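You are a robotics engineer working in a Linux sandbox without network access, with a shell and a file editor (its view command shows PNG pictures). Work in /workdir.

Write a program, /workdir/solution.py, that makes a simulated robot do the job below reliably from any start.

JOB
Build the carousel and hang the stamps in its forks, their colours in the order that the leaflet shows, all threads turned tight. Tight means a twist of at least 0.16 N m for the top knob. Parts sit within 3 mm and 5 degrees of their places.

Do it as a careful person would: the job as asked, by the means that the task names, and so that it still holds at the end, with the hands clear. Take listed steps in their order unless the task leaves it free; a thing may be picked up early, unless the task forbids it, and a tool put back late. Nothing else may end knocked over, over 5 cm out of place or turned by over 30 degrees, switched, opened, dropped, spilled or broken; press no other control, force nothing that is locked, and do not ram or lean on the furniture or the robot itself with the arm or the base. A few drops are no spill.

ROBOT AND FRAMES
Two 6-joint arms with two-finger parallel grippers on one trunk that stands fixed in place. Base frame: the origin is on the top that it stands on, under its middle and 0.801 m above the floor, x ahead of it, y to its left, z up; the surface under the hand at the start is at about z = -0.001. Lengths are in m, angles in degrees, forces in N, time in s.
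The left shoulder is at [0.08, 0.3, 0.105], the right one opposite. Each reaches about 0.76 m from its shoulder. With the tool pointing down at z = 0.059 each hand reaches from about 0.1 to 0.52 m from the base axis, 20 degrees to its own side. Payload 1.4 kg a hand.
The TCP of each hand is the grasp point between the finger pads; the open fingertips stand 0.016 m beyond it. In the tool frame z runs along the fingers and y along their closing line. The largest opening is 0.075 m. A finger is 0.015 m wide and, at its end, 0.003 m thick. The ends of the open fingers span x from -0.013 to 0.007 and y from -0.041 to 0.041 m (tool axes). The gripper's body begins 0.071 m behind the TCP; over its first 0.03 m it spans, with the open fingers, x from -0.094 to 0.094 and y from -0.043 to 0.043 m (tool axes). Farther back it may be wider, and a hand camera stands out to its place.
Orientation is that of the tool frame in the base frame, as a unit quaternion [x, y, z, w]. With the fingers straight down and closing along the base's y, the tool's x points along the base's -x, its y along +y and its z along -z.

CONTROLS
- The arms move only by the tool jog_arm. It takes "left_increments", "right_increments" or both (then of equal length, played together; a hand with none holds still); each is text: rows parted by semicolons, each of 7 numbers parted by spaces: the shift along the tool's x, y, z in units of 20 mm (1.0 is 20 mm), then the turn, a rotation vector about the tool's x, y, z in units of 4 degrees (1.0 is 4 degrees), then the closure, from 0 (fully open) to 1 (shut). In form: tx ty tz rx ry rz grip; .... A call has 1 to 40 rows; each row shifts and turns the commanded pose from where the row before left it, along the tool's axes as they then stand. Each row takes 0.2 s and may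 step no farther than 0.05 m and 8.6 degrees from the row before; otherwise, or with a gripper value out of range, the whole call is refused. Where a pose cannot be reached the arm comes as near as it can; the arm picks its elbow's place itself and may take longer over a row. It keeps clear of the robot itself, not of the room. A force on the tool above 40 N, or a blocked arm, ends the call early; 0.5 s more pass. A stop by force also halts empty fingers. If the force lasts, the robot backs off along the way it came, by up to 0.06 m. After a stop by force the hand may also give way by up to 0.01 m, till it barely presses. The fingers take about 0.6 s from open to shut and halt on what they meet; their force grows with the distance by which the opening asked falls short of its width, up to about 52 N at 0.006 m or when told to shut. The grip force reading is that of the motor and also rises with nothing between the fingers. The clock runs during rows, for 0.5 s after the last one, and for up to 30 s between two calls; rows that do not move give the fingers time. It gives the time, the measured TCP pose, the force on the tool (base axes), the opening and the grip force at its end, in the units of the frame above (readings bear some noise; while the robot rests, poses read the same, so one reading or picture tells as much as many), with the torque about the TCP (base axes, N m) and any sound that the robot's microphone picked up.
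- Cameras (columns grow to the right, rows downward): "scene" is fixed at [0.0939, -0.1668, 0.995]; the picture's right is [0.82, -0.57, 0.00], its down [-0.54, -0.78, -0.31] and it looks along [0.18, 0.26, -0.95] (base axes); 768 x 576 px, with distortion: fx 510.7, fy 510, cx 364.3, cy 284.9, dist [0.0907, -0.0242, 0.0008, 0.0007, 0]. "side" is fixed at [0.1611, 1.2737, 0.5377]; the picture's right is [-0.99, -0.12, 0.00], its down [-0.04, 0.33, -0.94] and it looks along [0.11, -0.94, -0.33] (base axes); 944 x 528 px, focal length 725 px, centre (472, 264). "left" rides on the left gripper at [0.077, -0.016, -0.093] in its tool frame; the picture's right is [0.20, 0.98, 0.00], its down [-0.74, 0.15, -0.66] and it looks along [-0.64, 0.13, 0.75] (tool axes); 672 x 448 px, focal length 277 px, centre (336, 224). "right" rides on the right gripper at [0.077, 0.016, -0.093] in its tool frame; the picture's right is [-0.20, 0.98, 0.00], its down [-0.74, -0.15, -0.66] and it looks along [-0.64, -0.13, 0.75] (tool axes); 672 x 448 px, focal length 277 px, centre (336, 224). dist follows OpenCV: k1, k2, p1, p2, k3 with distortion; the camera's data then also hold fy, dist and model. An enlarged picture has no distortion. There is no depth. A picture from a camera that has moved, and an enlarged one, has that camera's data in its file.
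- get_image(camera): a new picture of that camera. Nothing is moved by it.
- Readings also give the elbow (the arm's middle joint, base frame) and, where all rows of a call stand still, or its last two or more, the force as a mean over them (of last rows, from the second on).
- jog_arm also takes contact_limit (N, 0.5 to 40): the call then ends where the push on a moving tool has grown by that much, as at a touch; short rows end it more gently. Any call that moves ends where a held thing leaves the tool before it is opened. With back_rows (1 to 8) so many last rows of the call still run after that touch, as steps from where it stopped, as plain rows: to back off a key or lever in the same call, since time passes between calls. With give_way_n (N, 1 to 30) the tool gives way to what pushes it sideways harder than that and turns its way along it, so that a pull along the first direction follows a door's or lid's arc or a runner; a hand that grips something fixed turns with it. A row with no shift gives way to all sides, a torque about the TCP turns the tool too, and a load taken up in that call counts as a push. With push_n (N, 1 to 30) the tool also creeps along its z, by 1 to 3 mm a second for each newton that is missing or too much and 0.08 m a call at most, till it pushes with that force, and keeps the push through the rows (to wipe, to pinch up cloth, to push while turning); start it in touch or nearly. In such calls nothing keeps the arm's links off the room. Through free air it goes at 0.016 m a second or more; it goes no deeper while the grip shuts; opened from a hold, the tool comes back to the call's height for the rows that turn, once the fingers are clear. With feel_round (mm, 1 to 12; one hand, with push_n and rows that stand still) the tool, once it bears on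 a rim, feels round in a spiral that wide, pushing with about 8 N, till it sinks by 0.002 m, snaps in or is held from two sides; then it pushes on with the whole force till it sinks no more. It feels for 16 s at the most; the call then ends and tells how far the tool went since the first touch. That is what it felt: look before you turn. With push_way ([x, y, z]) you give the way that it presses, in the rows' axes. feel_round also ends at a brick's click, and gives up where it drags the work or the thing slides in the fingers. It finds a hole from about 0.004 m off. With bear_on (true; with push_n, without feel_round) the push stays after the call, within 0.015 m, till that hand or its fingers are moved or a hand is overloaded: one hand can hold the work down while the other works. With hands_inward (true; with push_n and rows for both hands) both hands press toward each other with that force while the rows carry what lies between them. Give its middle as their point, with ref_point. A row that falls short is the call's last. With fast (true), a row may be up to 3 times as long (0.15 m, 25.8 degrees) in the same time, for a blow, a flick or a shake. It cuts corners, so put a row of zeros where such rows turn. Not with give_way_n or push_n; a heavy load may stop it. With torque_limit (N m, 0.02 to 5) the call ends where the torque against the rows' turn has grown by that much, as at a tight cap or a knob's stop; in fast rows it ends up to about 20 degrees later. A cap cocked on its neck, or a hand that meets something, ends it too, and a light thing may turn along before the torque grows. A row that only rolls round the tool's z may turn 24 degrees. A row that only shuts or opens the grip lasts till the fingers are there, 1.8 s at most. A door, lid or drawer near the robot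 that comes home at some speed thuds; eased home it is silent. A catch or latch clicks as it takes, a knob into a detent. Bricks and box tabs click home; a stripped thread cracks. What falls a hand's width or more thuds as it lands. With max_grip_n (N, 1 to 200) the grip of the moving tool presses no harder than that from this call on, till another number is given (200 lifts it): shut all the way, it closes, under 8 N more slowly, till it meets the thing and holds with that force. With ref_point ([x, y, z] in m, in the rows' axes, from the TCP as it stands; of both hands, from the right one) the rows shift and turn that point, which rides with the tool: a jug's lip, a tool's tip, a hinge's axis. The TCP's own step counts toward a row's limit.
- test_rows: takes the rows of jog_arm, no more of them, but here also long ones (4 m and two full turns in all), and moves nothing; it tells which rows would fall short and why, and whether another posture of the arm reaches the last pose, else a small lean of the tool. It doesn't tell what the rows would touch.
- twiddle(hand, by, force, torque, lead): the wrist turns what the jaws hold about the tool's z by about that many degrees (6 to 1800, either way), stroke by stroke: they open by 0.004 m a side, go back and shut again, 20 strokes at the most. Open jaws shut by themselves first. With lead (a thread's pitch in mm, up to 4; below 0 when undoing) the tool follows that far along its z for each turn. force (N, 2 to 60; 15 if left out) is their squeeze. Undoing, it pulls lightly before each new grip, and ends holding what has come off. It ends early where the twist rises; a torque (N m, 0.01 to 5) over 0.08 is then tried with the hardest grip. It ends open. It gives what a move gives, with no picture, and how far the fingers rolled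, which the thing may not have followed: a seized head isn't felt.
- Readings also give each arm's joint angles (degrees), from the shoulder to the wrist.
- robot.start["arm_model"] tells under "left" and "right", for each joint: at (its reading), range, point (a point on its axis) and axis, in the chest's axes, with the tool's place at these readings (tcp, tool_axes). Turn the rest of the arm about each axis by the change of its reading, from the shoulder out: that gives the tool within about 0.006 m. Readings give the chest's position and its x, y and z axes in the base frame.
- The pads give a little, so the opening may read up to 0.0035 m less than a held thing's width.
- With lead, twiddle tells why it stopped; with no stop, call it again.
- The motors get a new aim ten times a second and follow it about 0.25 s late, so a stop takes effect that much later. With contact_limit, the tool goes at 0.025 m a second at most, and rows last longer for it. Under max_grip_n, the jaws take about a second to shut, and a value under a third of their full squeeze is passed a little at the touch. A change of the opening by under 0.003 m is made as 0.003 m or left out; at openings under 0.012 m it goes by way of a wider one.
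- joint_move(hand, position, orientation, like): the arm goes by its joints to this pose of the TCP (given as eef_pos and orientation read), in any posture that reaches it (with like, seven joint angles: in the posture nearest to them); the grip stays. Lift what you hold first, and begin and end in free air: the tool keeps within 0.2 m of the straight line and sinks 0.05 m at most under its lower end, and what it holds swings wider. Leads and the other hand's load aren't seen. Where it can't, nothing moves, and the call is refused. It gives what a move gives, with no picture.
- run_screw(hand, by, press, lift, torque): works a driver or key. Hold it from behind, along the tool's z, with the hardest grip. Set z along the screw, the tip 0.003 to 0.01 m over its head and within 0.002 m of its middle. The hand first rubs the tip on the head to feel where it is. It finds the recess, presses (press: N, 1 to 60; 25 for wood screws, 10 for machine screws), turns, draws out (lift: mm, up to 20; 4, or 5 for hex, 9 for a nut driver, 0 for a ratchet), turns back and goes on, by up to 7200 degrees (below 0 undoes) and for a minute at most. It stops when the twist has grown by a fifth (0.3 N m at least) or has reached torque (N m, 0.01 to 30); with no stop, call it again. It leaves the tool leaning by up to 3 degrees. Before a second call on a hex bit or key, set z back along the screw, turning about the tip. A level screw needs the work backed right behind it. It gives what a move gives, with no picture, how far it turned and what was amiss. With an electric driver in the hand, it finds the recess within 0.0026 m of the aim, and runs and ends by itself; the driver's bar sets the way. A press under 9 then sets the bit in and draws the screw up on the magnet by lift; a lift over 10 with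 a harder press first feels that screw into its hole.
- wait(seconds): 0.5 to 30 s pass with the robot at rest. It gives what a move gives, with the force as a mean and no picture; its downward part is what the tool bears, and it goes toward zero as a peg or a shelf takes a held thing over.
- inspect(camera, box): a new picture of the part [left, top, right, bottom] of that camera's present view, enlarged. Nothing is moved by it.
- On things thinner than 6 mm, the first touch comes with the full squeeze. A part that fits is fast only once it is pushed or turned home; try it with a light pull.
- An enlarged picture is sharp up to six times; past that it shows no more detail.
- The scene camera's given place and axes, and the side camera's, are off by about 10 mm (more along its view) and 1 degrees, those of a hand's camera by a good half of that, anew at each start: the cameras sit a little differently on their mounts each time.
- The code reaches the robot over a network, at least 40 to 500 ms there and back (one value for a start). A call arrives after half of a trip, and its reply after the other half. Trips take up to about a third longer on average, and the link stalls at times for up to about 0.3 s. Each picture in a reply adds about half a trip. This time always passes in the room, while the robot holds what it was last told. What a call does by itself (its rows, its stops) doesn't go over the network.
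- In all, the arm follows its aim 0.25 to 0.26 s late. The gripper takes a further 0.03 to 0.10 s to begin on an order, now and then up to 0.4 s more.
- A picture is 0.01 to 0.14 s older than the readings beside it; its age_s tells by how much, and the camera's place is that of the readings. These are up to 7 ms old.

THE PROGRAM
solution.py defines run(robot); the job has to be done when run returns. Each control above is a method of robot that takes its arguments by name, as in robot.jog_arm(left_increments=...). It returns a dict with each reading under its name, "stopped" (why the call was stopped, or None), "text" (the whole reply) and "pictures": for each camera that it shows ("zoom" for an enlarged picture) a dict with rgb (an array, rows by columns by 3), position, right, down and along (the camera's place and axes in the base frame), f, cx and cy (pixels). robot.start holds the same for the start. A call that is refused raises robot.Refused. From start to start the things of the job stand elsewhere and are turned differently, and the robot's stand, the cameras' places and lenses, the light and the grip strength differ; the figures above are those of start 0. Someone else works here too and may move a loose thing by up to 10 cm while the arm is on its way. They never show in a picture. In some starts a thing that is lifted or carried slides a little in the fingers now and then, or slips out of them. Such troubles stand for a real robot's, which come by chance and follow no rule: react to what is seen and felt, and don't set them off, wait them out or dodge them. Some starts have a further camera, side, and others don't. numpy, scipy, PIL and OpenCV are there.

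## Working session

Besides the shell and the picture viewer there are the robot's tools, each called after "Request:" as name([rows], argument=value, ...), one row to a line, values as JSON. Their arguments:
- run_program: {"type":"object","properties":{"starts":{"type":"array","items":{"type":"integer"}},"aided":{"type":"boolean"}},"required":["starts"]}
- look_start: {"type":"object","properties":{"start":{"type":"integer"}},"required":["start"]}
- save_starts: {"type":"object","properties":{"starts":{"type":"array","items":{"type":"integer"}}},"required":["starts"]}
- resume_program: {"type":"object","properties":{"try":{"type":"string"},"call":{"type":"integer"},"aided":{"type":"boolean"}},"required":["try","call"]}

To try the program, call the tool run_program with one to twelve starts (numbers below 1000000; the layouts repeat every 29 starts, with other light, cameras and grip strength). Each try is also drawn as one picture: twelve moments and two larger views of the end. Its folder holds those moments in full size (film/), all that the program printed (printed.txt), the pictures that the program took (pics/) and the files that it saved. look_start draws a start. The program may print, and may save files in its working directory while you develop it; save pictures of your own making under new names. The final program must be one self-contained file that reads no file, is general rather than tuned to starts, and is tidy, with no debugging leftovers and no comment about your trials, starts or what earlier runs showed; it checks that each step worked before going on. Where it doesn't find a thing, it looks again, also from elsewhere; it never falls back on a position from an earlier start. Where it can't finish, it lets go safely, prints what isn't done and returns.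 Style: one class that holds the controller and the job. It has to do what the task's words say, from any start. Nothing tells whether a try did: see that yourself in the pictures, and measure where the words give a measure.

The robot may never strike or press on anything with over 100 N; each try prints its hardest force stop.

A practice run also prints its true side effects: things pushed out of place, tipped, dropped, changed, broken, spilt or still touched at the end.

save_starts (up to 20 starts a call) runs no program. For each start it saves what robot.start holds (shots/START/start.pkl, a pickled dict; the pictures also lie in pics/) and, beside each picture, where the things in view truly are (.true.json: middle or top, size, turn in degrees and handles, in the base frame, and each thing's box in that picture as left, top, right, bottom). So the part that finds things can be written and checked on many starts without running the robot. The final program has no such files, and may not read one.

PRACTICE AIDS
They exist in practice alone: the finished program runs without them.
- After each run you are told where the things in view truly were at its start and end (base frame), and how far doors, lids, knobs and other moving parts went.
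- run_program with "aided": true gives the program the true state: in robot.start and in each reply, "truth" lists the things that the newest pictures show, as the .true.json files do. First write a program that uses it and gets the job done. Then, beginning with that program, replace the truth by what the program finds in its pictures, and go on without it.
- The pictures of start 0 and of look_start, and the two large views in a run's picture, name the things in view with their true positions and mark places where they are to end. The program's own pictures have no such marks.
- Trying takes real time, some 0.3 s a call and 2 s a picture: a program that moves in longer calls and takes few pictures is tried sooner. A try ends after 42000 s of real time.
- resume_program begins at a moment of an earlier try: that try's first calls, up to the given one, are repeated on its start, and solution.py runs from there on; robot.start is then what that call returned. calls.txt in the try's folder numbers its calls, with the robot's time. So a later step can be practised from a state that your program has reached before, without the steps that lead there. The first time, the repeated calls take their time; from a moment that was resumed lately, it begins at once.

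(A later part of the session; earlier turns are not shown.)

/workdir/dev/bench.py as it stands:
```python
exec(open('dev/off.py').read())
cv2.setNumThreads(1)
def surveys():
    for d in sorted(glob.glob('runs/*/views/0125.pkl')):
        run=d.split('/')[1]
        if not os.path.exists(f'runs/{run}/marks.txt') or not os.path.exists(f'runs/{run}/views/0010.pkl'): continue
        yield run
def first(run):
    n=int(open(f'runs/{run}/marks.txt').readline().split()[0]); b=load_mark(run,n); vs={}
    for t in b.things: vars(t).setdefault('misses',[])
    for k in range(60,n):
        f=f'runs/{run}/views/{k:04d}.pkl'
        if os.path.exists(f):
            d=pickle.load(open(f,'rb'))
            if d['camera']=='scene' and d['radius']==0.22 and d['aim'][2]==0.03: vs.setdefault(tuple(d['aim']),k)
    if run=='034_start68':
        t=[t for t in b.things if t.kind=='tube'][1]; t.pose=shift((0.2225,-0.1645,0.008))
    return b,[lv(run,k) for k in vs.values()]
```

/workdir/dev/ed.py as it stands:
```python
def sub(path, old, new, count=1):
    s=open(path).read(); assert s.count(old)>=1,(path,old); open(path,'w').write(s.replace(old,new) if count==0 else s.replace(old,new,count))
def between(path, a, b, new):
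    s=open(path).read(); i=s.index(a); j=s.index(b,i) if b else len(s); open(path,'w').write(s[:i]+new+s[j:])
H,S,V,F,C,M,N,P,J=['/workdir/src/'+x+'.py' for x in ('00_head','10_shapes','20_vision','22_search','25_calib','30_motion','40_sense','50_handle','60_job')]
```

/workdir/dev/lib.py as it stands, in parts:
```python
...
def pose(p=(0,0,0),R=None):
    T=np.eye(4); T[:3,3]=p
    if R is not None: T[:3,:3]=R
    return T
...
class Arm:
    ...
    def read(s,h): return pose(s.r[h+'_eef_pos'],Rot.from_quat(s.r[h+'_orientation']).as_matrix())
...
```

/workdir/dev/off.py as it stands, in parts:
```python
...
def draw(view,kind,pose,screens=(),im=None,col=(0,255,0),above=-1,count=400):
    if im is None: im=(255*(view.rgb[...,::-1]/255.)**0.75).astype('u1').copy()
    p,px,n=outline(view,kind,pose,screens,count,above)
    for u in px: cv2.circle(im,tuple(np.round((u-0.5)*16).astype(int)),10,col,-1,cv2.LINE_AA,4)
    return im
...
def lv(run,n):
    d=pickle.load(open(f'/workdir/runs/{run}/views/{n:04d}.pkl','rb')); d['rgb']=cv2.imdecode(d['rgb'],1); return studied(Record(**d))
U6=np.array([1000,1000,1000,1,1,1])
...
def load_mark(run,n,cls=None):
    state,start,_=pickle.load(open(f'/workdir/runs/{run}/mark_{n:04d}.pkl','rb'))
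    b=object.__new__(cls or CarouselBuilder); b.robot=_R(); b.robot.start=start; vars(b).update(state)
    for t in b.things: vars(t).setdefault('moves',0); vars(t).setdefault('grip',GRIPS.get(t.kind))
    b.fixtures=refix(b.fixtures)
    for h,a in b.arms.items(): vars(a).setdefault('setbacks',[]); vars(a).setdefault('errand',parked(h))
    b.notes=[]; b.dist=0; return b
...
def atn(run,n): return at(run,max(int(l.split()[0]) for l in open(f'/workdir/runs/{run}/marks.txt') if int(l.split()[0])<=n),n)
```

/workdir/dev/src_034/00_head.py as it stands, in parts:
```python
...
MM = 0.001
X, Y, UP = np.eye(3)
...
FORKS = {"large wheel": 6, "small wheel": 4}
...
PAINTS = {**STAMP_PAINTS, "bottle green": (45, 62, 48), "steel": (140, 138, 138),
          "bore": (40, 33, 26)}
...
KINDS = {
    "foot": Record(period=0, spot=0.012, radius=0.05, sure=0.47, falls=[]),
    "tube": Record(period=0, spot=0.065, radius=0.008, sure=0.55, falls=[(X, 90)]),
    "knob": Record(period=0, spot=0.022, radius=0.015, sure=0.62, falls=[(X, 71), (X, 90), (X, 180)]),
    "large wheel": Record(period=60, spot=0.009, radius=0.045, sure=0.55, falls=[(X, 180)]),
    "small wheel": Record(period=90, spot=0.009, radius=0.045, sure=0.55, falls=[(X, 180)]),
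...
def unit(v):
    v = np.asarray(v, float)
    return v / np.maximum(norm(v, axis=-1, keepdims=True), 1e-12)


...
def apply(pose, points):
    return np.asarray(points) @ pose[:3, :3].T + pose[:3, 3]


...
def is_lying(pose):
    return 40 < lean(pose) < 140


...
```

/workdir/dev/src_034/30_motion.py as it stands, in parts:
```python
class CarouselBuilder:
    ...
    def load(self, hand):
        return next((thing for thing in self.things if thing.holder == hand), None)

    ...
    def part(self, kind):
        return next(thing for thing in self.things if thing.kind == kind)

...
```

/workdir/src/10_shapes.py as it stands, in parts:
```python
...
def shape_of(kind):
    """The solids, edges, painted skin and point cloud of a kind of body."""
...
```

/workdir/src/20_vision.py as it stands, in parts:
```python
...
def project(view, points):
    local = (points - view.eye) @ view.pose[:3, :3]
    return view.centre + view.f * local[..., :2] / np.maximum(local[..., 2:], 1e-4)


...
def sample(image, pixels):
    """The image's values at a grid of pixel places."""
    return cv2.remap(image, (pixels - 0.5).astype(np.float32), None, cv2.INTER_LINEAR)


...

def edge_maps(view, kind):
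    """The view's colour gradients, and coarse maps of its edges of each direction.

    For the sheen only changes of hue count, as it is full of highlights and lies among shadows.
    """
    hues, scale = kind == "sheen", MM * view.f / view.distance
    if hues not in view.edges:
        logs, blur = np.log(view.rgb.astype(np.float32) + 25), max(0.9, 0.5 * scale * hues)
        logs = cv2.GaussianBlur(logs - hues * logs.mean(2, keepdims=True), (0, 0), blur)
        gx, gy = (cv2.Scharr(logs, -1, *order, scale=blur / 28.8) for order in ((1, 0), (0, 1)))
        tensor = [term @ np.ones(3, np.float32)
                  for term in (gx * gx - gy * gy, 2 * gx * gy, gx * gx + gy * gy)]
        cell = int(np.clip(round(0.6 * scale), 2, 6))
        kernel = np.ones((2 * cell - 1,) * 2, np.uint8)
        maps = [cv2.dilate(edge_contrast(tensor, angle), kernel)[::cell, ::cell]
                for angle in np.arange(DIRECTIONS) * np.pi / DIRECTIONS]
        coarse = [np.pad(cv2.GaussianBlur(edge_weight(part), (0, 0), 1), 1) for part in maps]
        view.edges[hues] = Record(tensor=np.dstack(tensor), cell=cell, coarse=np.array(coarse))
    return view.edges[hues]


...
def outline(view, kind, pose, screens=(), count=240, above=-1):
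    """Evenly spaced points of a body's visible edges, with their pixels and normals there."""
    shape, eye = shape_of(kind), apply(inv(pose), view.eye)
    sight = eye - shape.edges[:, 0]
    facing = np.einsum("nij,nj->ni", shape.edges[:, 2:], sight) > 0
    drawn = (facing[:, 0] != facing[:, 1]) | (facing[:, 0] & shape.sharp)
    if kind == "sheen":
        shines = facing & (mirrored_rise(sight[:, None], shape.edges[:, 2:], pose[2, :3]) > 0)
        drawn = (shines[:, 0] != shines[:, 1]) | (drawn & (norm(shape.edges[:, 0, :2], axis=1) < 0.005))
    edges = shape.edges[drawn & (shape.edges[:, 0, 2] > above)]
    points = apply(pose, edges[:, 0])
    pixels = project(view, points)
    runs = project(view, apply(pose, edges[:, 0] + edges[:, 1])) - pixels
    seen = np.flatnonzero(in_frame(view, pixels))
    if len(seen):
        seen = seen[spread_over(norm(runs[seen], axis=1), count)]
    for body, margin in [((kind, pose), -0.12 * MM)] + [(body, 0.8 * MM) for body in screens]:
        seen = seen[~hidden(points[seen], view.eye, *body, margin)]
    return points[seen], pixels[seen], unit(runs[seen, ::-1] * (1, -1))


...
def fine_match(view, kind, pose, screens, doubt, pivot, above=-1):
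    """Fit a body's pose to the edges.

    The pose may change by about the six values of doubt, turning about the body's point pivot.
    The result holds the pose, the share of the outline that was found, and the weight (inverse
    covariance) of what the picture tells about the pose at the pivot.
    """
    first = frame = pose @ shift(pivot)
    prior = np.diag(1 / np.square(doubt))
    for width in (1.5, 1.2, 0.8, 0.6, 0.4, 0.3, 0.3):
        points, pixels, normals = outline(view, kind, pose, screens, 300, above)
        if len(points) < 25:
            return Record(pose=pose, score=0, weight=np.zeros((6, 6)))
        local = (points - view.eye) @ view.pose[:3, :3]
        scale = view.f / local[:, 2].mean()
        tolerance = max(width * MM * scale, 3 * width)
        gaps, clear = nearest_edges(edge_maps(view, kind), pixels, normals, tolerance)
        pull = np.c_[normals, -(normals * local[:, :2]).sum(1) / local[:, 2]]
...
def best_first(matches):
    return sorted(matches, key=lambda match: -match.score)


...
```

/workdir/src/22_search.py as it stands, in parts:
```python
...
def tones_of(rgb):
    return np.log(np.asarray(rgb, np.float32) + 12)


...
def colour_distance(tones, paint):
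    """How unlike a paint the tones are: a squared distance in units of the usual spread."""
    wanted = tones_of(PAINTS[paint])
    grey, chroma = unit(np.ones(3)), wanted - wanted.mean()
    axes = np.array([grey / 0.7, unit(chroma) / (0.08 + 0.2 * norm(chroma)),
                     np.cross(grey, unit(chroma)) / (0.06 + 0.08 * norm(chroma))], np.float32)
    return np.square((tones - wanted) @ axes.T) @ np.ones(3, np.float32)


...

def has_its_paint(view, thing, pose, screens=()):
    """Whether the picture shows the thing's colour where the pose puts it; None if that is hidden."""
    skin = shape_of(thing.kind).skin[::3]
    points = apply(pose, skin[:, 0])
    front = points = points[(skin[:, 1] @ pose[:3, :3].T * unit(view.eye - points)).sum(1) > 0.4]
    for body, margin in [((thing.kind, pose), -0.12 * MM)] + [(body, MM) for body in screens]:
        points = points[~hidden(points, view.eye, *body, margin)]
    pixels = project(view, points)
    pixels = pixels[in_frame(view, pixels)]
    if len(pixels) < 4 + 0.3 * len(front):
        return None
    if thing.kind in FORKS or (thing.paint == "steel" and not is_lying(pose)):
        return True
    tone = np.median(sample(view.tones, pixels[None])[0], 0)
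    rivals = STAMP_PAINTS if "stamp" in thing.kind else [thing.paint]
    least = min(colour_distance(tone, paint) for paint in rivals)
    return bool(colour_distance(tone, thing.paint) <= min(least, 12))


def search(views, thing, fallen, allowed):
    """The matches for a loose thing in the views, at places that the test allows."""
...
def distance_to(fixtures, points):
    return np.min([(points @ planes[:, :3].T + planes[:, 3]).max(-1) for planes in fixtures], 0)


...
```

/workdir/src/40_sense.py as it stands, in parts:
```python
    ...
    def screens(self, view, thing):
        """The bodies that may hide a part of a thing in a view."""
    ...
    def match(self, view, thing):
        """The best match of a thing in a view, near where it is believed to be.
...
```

```bash
cd /workdir; grep -a "tube" runs/022_start37/log.txt | head -8 | cut -c1-150; cat > /tmp/f.py <<'E'
exec(open('dev/bench.py').read())
ims=[]
for run,ns in [('034_start58',[285,288,378,381,468,470,567,570]),('034_start67',[277,342,345,406]),('022_start37',[int(f.split('/')[-1][:4]) for f in sorted(glob.glob('runs/022_start37/ov/*tube*'))[:2]])]:
  for n in ns:
    b=atn(run,n); v=lv(run,n)
    t=min([t for t in b.things if t.kind=='tube'],key=lambda t:norm(apply(t.pose,0.034*UP)-v.aim))
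    m=b.match(v,t); print(run,n,'%.2f'%m.score,(m.step*U6).round(1),(apply(m.pose,0.034*UP)*1000).round(1))
    ims.append(cv2.resize(draw(v,'sheen',m.pose,b.screens(v,t),count=150)[::-1,::-1],(420,280),interpolation=cv2.INTER_AREA))
cv2.imwrite('/tmp/o.png',np.vstack([np.hstack((ims+[ims[0]*0]*4)[k:k+4]) for k in range(0,len(ims),4)]))
for run,a,z in [('034_start58',224,228),('034_start58',321,324),('034_start58',412,414),('034_start67',239,239),('034_start63',495,526),('022_start37',140,150),('034_start68',145,148),('034_start68',322,325)]:
  b=atn(run,max(a,165)); t=b.part('tube')
  for n in range(a,z+1):
    try: v=lv(run,n)
    except Exception: continue
    for m in best_first(search([v],t,True,lambda p:distance_to(b.fixtures,p)>0))[:1]: print(run,n,v.radius.__round__(2),'%.2f'%m.score,(apply(m.pose,0.034*UP)*1000).round(1))
E
python3 /tmp/f.py
```

```text
[148 t147 c23] find tube True (array([ 223.49, -395.88,   37.94]), 0)
[149 t147 c25] find tube True (array([ 149.73, -359.68,   14.34]), 90)
[171 t178 c27] PICK tube right cost 4.4 grip 57/16 pick -60/57 place 51/57 [ 222. -393.   63.] [316. -27.  28.] 0
[175 t193 c27]  see tube [0.83] [ 0.1  0.4  2.2 -0.5  0.9  0. ]
[178 t197 c27]  see tube [0.73] [-0.5  1.4  0.6  0.1  0.1  0. ]
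[183 t202 c27]  see tube [0.8] [ 0.4 -0.7  0.1  0.1 -0.6 -0.5]
[507 t618 c67] PICK tube right cost 16.1 grip 57/16 pick 30/0 place 73/90 [ 173. -357.   22.] [317. -26. 109.] 0
[513 t635 c67]  see tube [0.64] [ 0.6 -1.9 -5.   0.4 -3.7  0.1]
034_start58 285 0.72 [ 1.1  2.3 -5.5  0.6  1.3 -0.3] [165.9 -57.3  10.3]
034_start58 288 0.66 [ 1.2  3.5 -5.8  0.5  0.  -0.3] [166.  -56.    9.9]
034_start58 378 0.66 [-0.  -0.1 -8.1 -1.6  1.2 -0.4] [174.8 -25.6   8.7]
034_start58 381 0.49 [ 5.4 -3.1 -7.   0.4 -0.9 -0.6] [180.2 -28.6   9.7]
034_start58 468 0.68 [ 0.1 -0.2 -5.3 -0.5 -1.   0.1] [174.9 -25.6  11.2]
034_start58 470 0.68 [ 0.1  0.  -4.5 -2.8 -2.2  0.4] [175.  -25.5  11.8]
034_start58 567 0.62 [ 4.7 -4.8 -3.1 -1.2 -0.8 -0.4] [174.2 -35.8  13.2]
034_start58 570 0.48 [ 5.4 -3.2 -6.7  0.9 -1.5 -0.5] [174.9 -34.2   9.6]
034_start67 277 0.56 [-4.1  7.8 -5.9  0.7  2.5 -0.5] [143.9  77.8   3.2]
034_start67 342 0.60 [-2.6  4.1 -3.7  1.   1.4 -0.3] [145.4  74.1   5.4]
034_start67 345 0.60 [-2.8  5.  -3.2  1.  -0.2 -0.1] [145.3  75.    6. ]
034_start67 406 0.64 [-3.8  6.  -4.4  1.1  1.  -0.1] [144.3  75.9   4.7]
022_start37 175 0.81 [-0.2  1.1  2.5 -0.4  0.9  0.2] [ 223.3 -394.8   40.4]
022_start37 178 0.73 [-0.4  1.9  2.8 -0.4  0.9 -0.2] [ 223.  -394.    40.7]
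034_start58 226 0.08 0.61 [165.2 -58.6  17.1]
034_start58 324 0.08 0.44 [173.7 -27.7  15.9]
034_start58 414 0.08 0.44 [173.7 -27.7  15.4]
034_start67 239 0.08 0.50 [145.3  67.9  13.4]
034_start63 498 0.22 0.41 [ 221.9 -224.    14.3]
034_start63 499 0.22 0.46 [ 221.8 -223.8   14.2]
034_start63 503 0.22 0.39 [ 222.  -223.8   14.5]
034_start63 504 0.22 0.43 [ 221.9 -223.8   14.6]
034_start63 519 0.1 0.37 [ 222.  -223.6   15. ]
034_start63 521 0.08 0.53 [ 244.8 -421.3   17.7]
034_start63 525 0.08 0.35 [ 221.9 -223.7   14.5]
022_start37 148 0.08 0.34 [ 149.8 -356.9   13.7]
022_start37 149 0.08 0.37 [ 149.5 -355.4   17.1]
034_start68 146 0.08 0.39 [ 222.6 -425.3   11.1]
034_start68 147 0.08 0.43 [ 275.6 -604.6   15.9]
034_start68 323 0.08 0.39 [ 222.6 -425.2   11.2]
034_start68 324 0.08 0.38 [ 222.7 -425.6   10.7]
```

View /tmp/o.png

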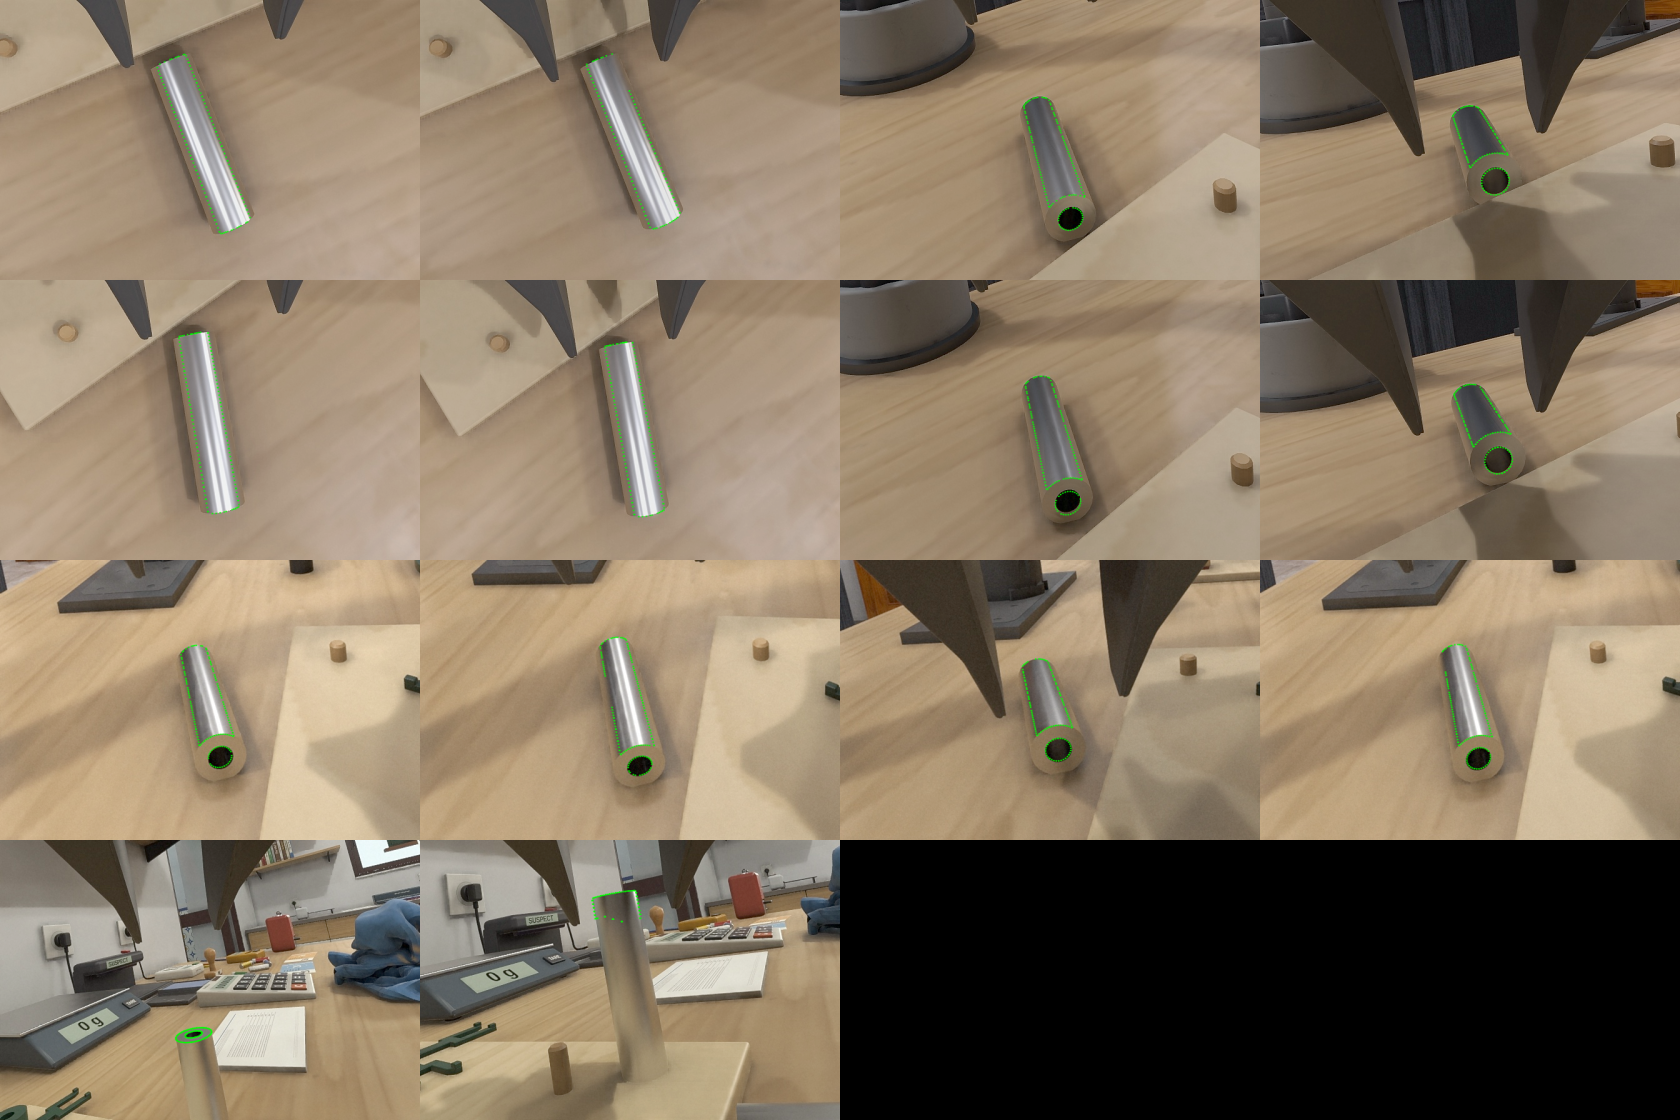

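```bash
cd /workdir; cat > /tmp/e.py <<'E'
exec(open('dev/ed.py').read())
sub(V,'logs = cv2.GaussianBlur(logs - hues * logs.mean(2, keepdims=True), (0, 0), blur)','logs = cv2.GaussianBlur(2 * hue_of(logs) if hues else logs, (0, 0), blur)')
sub(V,'def edge_maps(','''def hue_of(tones):
    return tones - tones.mean(-1, keepdims=True)


def edge_maps(''')
sub(F,'''    wanted = tones_of(PAINTS[paint])
    grey, chroma = unit(np.ones(3)), wanted - wanted.mean()
''','''    wanted = tones_of(PAINTS[paint])
    grey, chroma = unit(np.ones(3)), hue_of(wanted)
''')
E
python3 /tmp/e.py; cat > /tmp/g.py <<'E'
exec(open('dev/bench.py').read())
def zones(view,pose):
    sight=unit(view.eye-pose[:3,3]); axis=pose[:3,2]; aside=unit(np.cross(axis,sight)); crest=0.009*unit(np.cross(aside,axis)+UP)
    def tone(along,across):
        points=pose[:3,3]+crest+np.array(list(product(along,across)))@[axis,aside]*MM
        return np.median(sample(view.tones,project(view,points)[None])[0],0)
    L,W=range(4,68,6),range(-3,4)
    i=tone(L,W); z=np.array([tone(L,[-9]),tone(L,[9]),tone([-4],W),tone([72],W)])
    return norm(hue_of(i)).round(2),norm(hue_of(z-i),axis=1).round(2),(z-i).mean(1).round(1)
for run,a,z in [('034_start58',224,228),('034_start58',321,324),('034_start67',239,239),('034_start63',498,526),('034_start63',776,782),('034_start63',870,913),('022_start37',140,150),('034_start68',145,148),('034_start68',1060,1066),('034_start68',1225,1232)]:
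  b=atn(run,max(a,165)); t=b.part('tube'); last=[]
  for n in range(a,z+1):
    try: v=lv(run,n)
    except Exception: continue
    if v.radius>0.2 and n!=499: continue
    for m in best_first(search([v],t,True,lambda p:distance_to(b.fixtures,p)>0))[:1]:
      if m.score>0.4: print(run[4:],n,v.camera,v.radius.__round__(2),'%.2f'%m.score,(apply(m.pose,0.034*UP)*1000).round(),*zones(v,m.pose))
E
python3 /tmp/g.py
```

```text
start58 226 scene 0.08 0.65 [165. -59.  17.] 0.01 [0.29 0.34 0.3  0.25] [-0.5 -0.5 -0.2 -0.8]
start58 324 scene 0.08 0.52 [174. -28.  16.] 0.01 [0.3  0.32 0.29 0.34] [-0.8 -0.7 -0.4 -1.5]
start67 239 scene 0.08 0.62 [145.  68.  14.] 0.02 [0.29 0.33 0.29 0.3 ] [-0.7 -0.4 -0.5 -0.6]
start63 499 scene 0.22 0.62 [ 222. -224.   14.] 0.05 [0.18 0.14 0.23 0.18] [ 0.  -0.1 -0.1 -0. ]
start63 519 scene 0.1 0.45 [ 222. -223.   16.] 0.03 [0.2  0.2  0.19 0.25] [-0.1  0.1  0.1  0. ]
start63 521 scene 0.08 0.77 [ 244. -423.    9.] 0.01 [0.3  0.   0.01 0.03] [-0.9 -0.  -5.4  0.1]
start63 524 scene 0.08 0.44 [ 55. 193.  13.] 0.03 [0.34 0.05 0.   0.32] [ 0.1 -0.1  0.   0.4]
start63 525 scene 0.08 0.41 [ 222. -223.   15.] 0.04 [0.2  0.19 0.18 0.25] [-0.1  0.1  0.1  0. ]
start63 526 scene 0.08 0.40 [373. 672.  14.] 0.12 [0.01 0.14 0.01 0.03] [-0.1 -0.2 -0.1 -0. ]
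start63 777 scene 0.08 0.78 [ 244. -422.    8.] 0.02 [0.29 0.   0.02 0.02] [-0.9  0.  -5.4  0.1]
start63 780 scene 0.08 0.41 [ 222. -223.   15.] 0.05 [0.21 0.19 0.18 0.25] [-0.2  0.2  0.1  0.1]
start63 781 scene 0.08 0.40 [373. 672.  13.] 0.13 [0.01 0.14 0.01 0.04] [-0.1 -0.2 -0.1 -0. ]
start63 879 scene 0.08 0.40 [374. 672.  13.] 0.11 [0.02 0.12 0.02 0.02] [-0.1 -0.2 -0.1 -0. ]
start63 882 scene 0.08 0.43 [ 222. -223.   17.] 0.01 [0.21 0.19 0.18 0.26] [-0.2  0.2  0.2  0.1]
start63 898 left 0.15 0.43 [430. 472.   8.] 0.05 [0.29 0.21 0.14 0.06] [ 0.2  0.3 -0.2  0.1]
start63 899 left 0.15 0.43 [439. 471.  10.] 0.12 [0.21 0.31 0.06 0.15] [ 0.2  0.4 -0.   0.3]
start37 148 scene 0.08 0.42 [ 150. -357.   14.] 0.02 [0.35 0.32 0.02 0.27] [-0.6 -0.6 -5.  -0.6]
start37 149 scene 0.08 0.44 [ 149. -355.   17.] 0.04 [0.36 0.32 0.03 0.29] [-0.6 -0.6 -0.8 -0.7]
start68 146 scene 0.08 0.43 [ 223. -425.   12.] 0.03 [0.36 0.   0.   0.34] [-0.6  0.   0.  -0.9]
start68 147 scene 0.08 0.48 [ 276. -604.   16.] 0.25 [0.27 0.16 0.25 0.27] [ 1.3 -0.1 -4.2  1.3]
start68 148 scene 0.08 0.43 [ 117. -682.   12.] 0.02 [0.   0.35 0.31 0.32] [-0.  -0.6 -0.5 -0.7]
start68 1060 scene 0.08 0.44 [492. 473.  11.] 0.01 [0.11 0.34 0.01 0.38] [0.2 0.2 0.  0.1]
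start68 1064 scene 0.08 0.42 [ 223. -425.   12.] 0.03 [0.37 0.   0.   0.34] [-0.6 -0.   0.  -0.9]
start68 1065 scene 0.08 0.50 [ 275. -606.   16.] 0.25 [0.26 0.16 0.26 0.27] [ 1.3 -0.1 -2.8  1.3]
start68 1066 scene 0.08 0.43 [ 223. -426.   10.] 0.04 [0.36 0.   0.   0.34] [-0.6 -0.   0.  -0.9]
start68 1226 scene 0.08 0.43 [492. 473.  11.] 0.01 [0.11 0.35 0.02 0.41] [ 0.2  0.2 -0.   0.1]
start68 1230 scene 0.08 0.42 [ 223. -426.   10.] 0.03 [0.37 0.01 0.01 0.35] [-0.6 -0.   0.  -0.9]
start68 1231 scene 0.08 0.48 [ 272. -606.   15.] 0.25 [0.27 0.16 0.25 0.27] [ 1.3 -0.1 -4.2  1.3]
```

```bash
cd /workdir; cat > /tmp/g.py <<'E'
exec(open('dev/bench.py').read())
_m=mirrored_rise; ims=[]
for th in (0,0.12,0.24,0.36):
  mirrored_rise=lambda *a:_m(*a)+th; out=[]
  for run,n in [('034_start58',226),('034_start58',324),('034_start67',239),('034_start63',525),('022_start37',149)]:
    b=atn(run,max(n,165)); t=b.part('tube'); v=lv(run,n); m=best_first(search([v],t,True,lambda p:True))[0]; out.append('%.2f z%.0f'%(m.score,apply(m.pose,0.034*UP)[2]*1000))
    if th in(0,0.24): ims.append(cv2.getRectSubPix(draw(v,'sheen',m.pose,count=100),(320,320),tuple(map(float,project(v,apply(m.pose,0.034*UP))))))
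  out.append('|')
  for run,ns in [('034_start58',[285,378,381,470,570]),('034_start67',[277,345]),('022_start37',[513])]:
   for n in ns:
    b=atn(run,n); v=lv(run,n); t=min([t for t in b.things if t.kind=='tube' and not t.holder],key=lambda t:norm(apply(t.pose,0.034*UP)-v.aim)); m=b.match(v,t); out.append('%.2f z%.0f'%(m.score,apply(m.pose,0.034*UP)[2]*1000))
  print(th,*out)
cv2.imwrite('/tmp/o.png',np.vstack([np.hstack(ims[k:k+5]) for k in (0,5)]))
E
python3 /tmp/g.py
```

```text
0 0.65 z17 0.52 z16 0.62 z14 0.41 z15 0.44 z17 | 0.81 z10 0.75 z9 0.59 z11 0.77 z12 0.55 z10 0.65 z3 0.69 z6 0.56 z20
0.12 0.62 z12 0.64 z12 0.69 z10 0.50 z17 0.66 z17 | 0.55 z10 0.59 z7 0.54 z7 0.53 z10 0.53 z6 0.41 z10 0.45 z9 0.73 z9
0.24 0.37 z15 0.35 z13 0.40 z10 0.60 z10 0.66 z17 | 0.46 z22 0.41 z8 0.44 z7 0.52 z26 0.43 z6 0.39 z10 0.44 z6 0.71 z8
0.36 0.62 z16 0.29 z14 0.35 z11 0.44 z14 0.67 z15 | 0.60 z12 0.41 z11 0.43 z7 0.63 z25 0.42 z6 0.38 z11 0.42 z11 0.60 z-4
```

View /tmp/o.png

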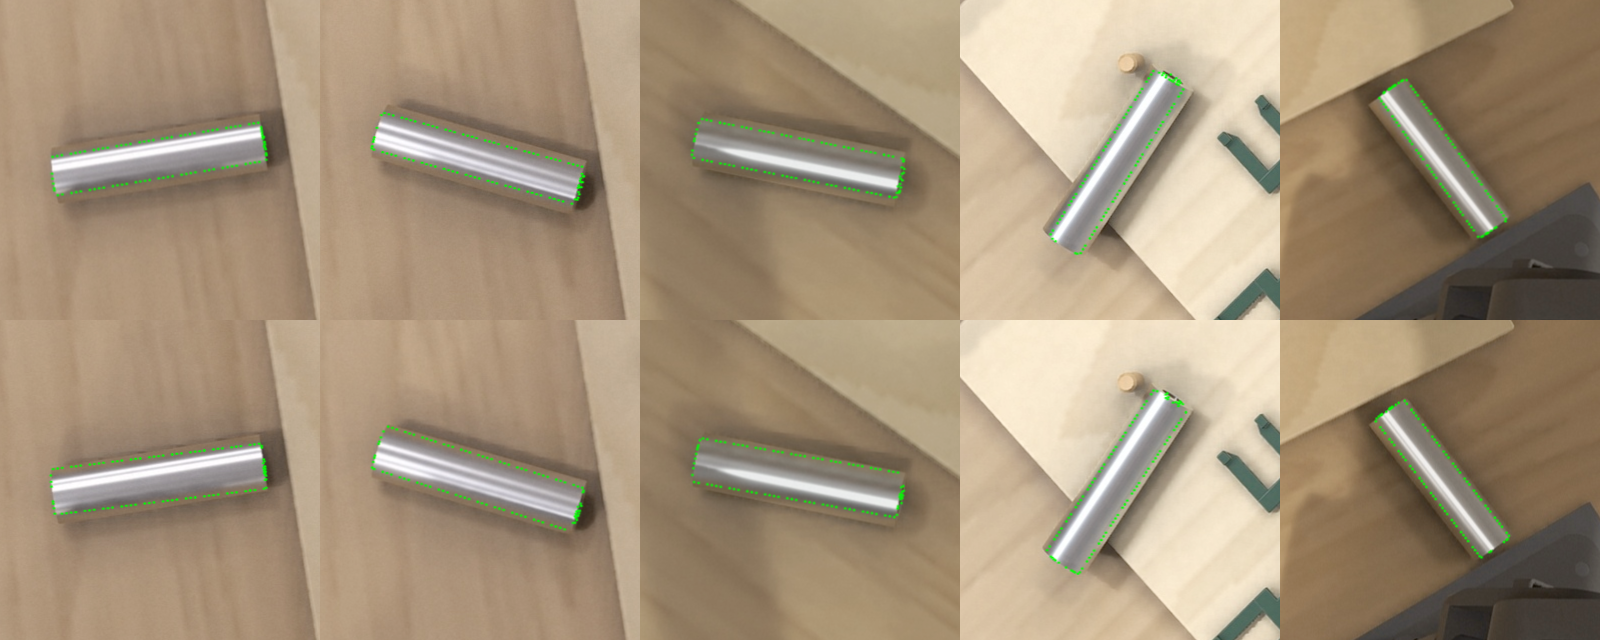

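```bash
cd /workdir; cat > /tmp/e.py <<'E'
exec(open('dev/ed.py').read())
sub(V,'pose[2, :3]) > 0)','pose[2, :3]) > -0.06)')
sub(V,'    for width in (1.5, 1.2, 0.8, 0.6, 0.4, 0.3, 0.3):','    for width in np.maximum((1.5, 1.2, 0.8, 0.6, 0.4, 0.3, 0.3), 0.6 * (kind == "sheen")):')
sub(F,'def has_its_paint(','''def has_sheen(view, pose):
    """Whether the picture shows a lying tube's grey band, which ends on all four sides."""
    def tone(along, across):
        points = crest + MM * np.array(list(product(along, across))) @ [axis, aside]
        return np.median(sample(view.tones, project(view, points)[None])[0], 0)

    axis, length, width = pose[:3, 2], range(4, 68, 6), range(-3, 4)
    aside = unit(np.cross(axis, view.eye - pose[:3, 3]))
    crest = pose[:3, 3] + 0.009 * unit(np.cross(aside, axis) + UP)
    band = tone(length, width)
    steps = np.array([tone(length, [-9]), tone(length, [9]), tone([-4], width), tone([72], width)]) - band
    contrasts = norm(hue_of(steps), axis=1) + 0.14 * np.abs(steps.mean(1))
    return bool(norm(hue_of(band)) < 0.11 < contrasts.min())


def has_its_paint(''')
sub(F,'''    if thing.kind in FORKS or (thing.paint == "steel" and not is_lying(pose)):
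        return True
''','''    if thing.kind in FORKS or thing.kind == "tube":
        return not is_lying(pose) or has_sheen(view, pose)
''')
E
python3 /tmp/e.py; sed -i 's/for th in (0,0.12,0.24,0.36)/for th in (0,)/; /^cv2.imwrite/d' /tmp/g.py; python3 /tmp/g.py
cat > /tmp/h.py <<'E'
exec(open('dev/bench.py').read())
# scores of close views in first surveys
from collections import defaultdict
D=defaultdict(list)
for run in surveys():
    n=int(open(f'runs/{run}/marks.txt').readline().split()[0]); b=load_mark(run,n)
    for k in range(100,n):
        f=f'runs/{run}/views/{k:04d}.pkl'
        if not os.path.exists(f): continue
        d=pickle.load(open(f,'rb'))
        if d['camera']!='scene' or d['radius']>0.15: continue
        for t in b.things[1:]:
            sh=shape_of(t.kind)
            if abs(d['radius']-sh.size-0.045)<1e-4 and norm(d['aim']-apply(t.pose,sh.middle))<0.015:
                v=lv(run,k); ms=best_first(search([v],t,is_lying(t.pose),lambda p:True)); D[t.name].append(round(ms[0].score+0.05*(not is_lying(t.pose)),2) if ms else 0)
for k,v in D.items(): print(k,KINDS[next(t.kind for t in b.things if t.name==k)].sure,len(v),np.sort(v)[:8])
E
python3 /tmp/h.py
```

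```text
0 0.83 z12 0.81 z12 0.79 z11 0.71 z15 0.60 z17 | 0.90 z10 0.86 z9 0.74 z8 0.90 z10 0.74 z7 0.70 z3 0.74 z5 0.84 z9
red stamp 0.5 19 [0.7  0.71 0.72 0.73 0.73 0.73 0.76 0.76]
orange stamp 0.5 19 [0.64 0.65 0.7  0.72 0.73 0.73 0.74 0.74]
yellow stamp 0.5 20 [0.56 0.64 0.66 0.72 0.73 0.74 0.74 0.74]
green stamp 0.5 20 [0.68 0.7  0.72 0.72 0.73 0.73 0.74 0.75]
blue stamp 0.5 20 [0.66 0.68 0.7  0.7  0.7  0.71 0.72 0.74]
black stamp 0.5 20 [0.71 0.72 0.72 0.72 0.72 0.77 0.79 0.79]
white stamp 0.5 20 [0.69 0.7  0.7  0.71 0.72 0.73 0.74 0.74]
purple stamp 0.5 20 [0.64 0.67 0.69 0.7  0.72 0.74 0.76 0.76]
teal stamp 0.5 20 [0.67 0.68 0.68 0.7  0.71 0.75 0.75 0.76]
pink stamp 0.5 20 [0.52 0.65 0.65 0.66 0.66 0.66 0.67 0.68]
large wheel 0.55 22 [0.74 0.77 0.79 0.79 0.79 0.8  0.82 0.82]
small wheel 0.55 21 [0.68 0.68 0.69 0.7  0.74 0.77 0.77 0.77]
tube 0.55 39 [0.59 0.6  0.66 0.68 0.69 0.7  0.71 0.72]
knob 0.62 20 [0.76 0.79 0.81 0.81 0.82 0.83 0.83 0.83]
```

```bash
cd /workdir; sed -i 's/radius=0.008, sure=0.55/radius=0.008, sure=0.5/' src/00_head.py; grep -av "find .* stamp\|find .* wheel" runs/034_start63/log.txt | sed -n 2,44p | cut -c1-170; grep -a "^97[0-9] " runs/034_start63/replies.txt | cut -c1-330
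```

```text
[149 t118 c25] find tube True (array([ 104.36, -175.91,   36.89]), 1)
[150 t118 c25] find tube True (array([ 204.88, -180.27,   41.44]), 0)
[151 t118 c26] find knob True (array([  53.8 , -155.6 ,   13.71]), 71)
[177 t144 c27] PICK knob left cost 22.5 grip 23/16 pick -123/40 place 178/37 [  62. -148.   22.] [ 220. -120.    8.] 0
[181 t158 c27]  see knob [0.73] [-0.4 -2.6  1.  -0.3  1.1 -0.2]
[183 t160 c27]  see knob [0.8] [ 1.4  0.1  0.5 -0.5 -0.3  0.4]
[188 t166 c28]  see knob [0.89] [-0.1 -1.8  0.6  0.9 -1.3  0.6]
[188 t166 c28] PUT DOWN knob [ 220. -120.    8.] 0
[190 t169 c28] SOUND inject SLIP kno [156, -129, 49]
Looking again: the knob slipped out of the fingers.
[221 t183 c34] find tube True (array([ 104.65, -175.73,   38.14]), 1)
[222 t183 c35] find tube True (array([ 204.88, -180.26,   41.51]), 0)
[226 t183 c37] find knob True (array([  66.89, -130.49,   14.8 ]), 90)
[273 t197 c72] PICK knob right cost 44.9 grip 23/16 pick -174/14 place -34/14 [  71. -130.   23.] [ 214. -369.   23.] 0
[278 t242 c72]  see knob [0.81] [-5.8  0.3 -2.7  0.1  0.4 -0.4]
[280 t245 c73]  see knob [0.82] [-0.1  0.1 -0.   0.2 -0.1 -0.3]
[284 t250 c73]  see knob [0.93] [ 1.1 -0.  -0.3 -0.2 -0.  -0.1]
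[284 t250 c73] PUT DOWN knob [ 214. -369.   23.] 90
[287 t258 c73]  see knob [0.94] [ 0.2 -0.2  0.2 -0.3 -0.5  0.6]
[299 t269 c73]  see knob [0.89] [ 0.4  0.5  0.8 -0.1  0.1  0.5]
[330 t276 c110] PICK knob right cost 46.3 grip 23/16 pick -33/14 place -53/14 [ 197. -357.   23.] [ 310. -373.   23.] 0
[334 t315 c110]  see knob [0.9] [-0.6 -0.5 -0.4  0.1 -0.1 -0.2]
[336 t317 c110]  see knob [0.9] [ 0.2  0.1 -0.1  0.3  0.7  0.2]
[342 t324 c110]  see knob [0.91] [-0.3 -0.5  0.2 -0.3 -0.4 -0.6]
[342 t324 c110] PUT DOWN knob [ 310. -373.   23.] 90
[345 t326 c110]  see knob [0.92] [ 0.1  0.1 -0.3 -0.  -0.   0.2]
[358 t338 c110]  see knob [0.9] [1.  1.7 0.4 0.2 0.2 0.1]
[383 t345 c147] PICK knob right cost 44.3 grip 23/16 pick -53/40 place -33/40 [ 294. -349.   17.] [ 314. -429.   23.] 0
[387 t385 c147]  see knob [0.79] [ 1.3 -0.7 -0.2 -0.4 -0.5  0.1]
[389 t387 c147]  see knob [0.85] [-0.3 -1.  -0.4  0.1 -0.   0.9]
[394 t393 c147]  see knob [0.81] [ 1.  -0.8 -2.3  6.9  4.3 -1.9]
[394 t393 c147] PUT DOWN knob [ 314. -429.   23.] 90
[397 t395 c148]  see knob [0.8] [-1.6  1.8  1.2 -2.6 -4.9  0.1]
[410 t408 c148]  see knob [0.81] [-0.4 -2.7  0.6 -0.5 -0.2  0.6]
[477 t409 c153] PICK tube right cost 4.6 grip 57/16 pick 80/57 place 63/57 [ 204. -183.   67.] [274. 166.  23.] 0
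[481 t426 c153]  see tube [0.83] [-4.2 -2.  -3.4  0.8 -0.1  0. ]
[483 t428 c154]  see tube [0.75] [-0.4 -1.7  0.4 -0.1 -0.   0.1]
[487 t433 c154]  see tube [0.84] [-0.5  0.2  0.5 -0.5 -0.8  0. ]
[490 t435 c154] SOUND inject SLIP tub [207, -183, 53]
Looking again: the tube slipped out of the fingers.
[520 t446 c160] find tube True (array([ 104.65, -175.72,   38.25]), 1)
[526 t446 c164] find tube False False
[527 t446 c165] find knob True (array([ 309.42, -417.86,   15.53]), 90)
970 test_rows every row is in reach
971 test_rows every row is in reach
972 jog_arm {'left_increments': 1} time_s: 664.7 | left_eef_pos: [0.254, 0.2485, 0.1915] | left_orientation: [0.128, 0.984, -0.017, 0.121] | left_contact_force: [2.4, -0.6, 2.4] | left_mean force: [-0.29, 0.26, -1.52] | left_torque: [-0.04, 0.0, 0.05] | left_width: 0.0339 | left_grasp_force: 0.1 | left_joint angles: [14.7, -16.5
973 test_rows every row is in reach
974 jog_arm {'left_increments': 17} time_s: 668.8 | left_eef_pos: [0.1107, -0.1593, 0.1401] | left_orientation: [0.727, 0.492, -0.385, 0.284] | left_contact_force: [-0.9, 4.0, 0.3] | left_torque: [0.08, 0.03, 0.02] | left_width: 0.0339 | left_grasp_force: 0.2 | left_joint angles: [75.9, 7.7, 0.0, 108.6, 11.5, 62.3, -22.1] | left
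976 jog_arm {'left_increments': 9} time_s: 671.6 | left_eef_pos: [0.1085, -0.1657, 0.076] | left_orientation: [0.728, 0.488, -0.386, 0.287] | left_contact_force: [1.7, -1.4, 1.7] | left_torque: [0.12, 0.08, -0.02] | left_width: 0.0339 | left_grasp_force: 0.1 | left_joint angles: [76.4, 13.5, 0.0, 117.3, -3.5, 62.5, -22.1] | left
978 jog_arm {'left_increments': 3} time_s: 672.9 | left_eef_pos: [0.1013, -0.1798, 0.0634] | left_orientation: [0.732, 0.483, -0.385, 0.287] | left_contact_force: [-0.2, 5.4, 0.2] | left_torque: [0.07, 0.02, -0.05] | left_width: 0.0339 | left_grasp_force: 0.0 | left_joint angles: [78.0, 17.2, 0.0, 115.8, -6.1, 63.6, -21.7] | lef
979 jog_arm {'left_increments': 4} time_s: 674.3 | left_eef_pos: [0.1098, -0.1659, 0.0749] | left_orientation: [0.726, 0.489, -0.385, 0.291] | left_contact_force: [0.6, -5.3, 0.1] | left_torque: [0.05, 0.03, 0.04] | left_width: 0.0339 | left_grasp_force: 0.1 | left_joint angles: [76.4, 13.5, 0.0, 117.8, -4.5, 63.0, -21.9] | left
```

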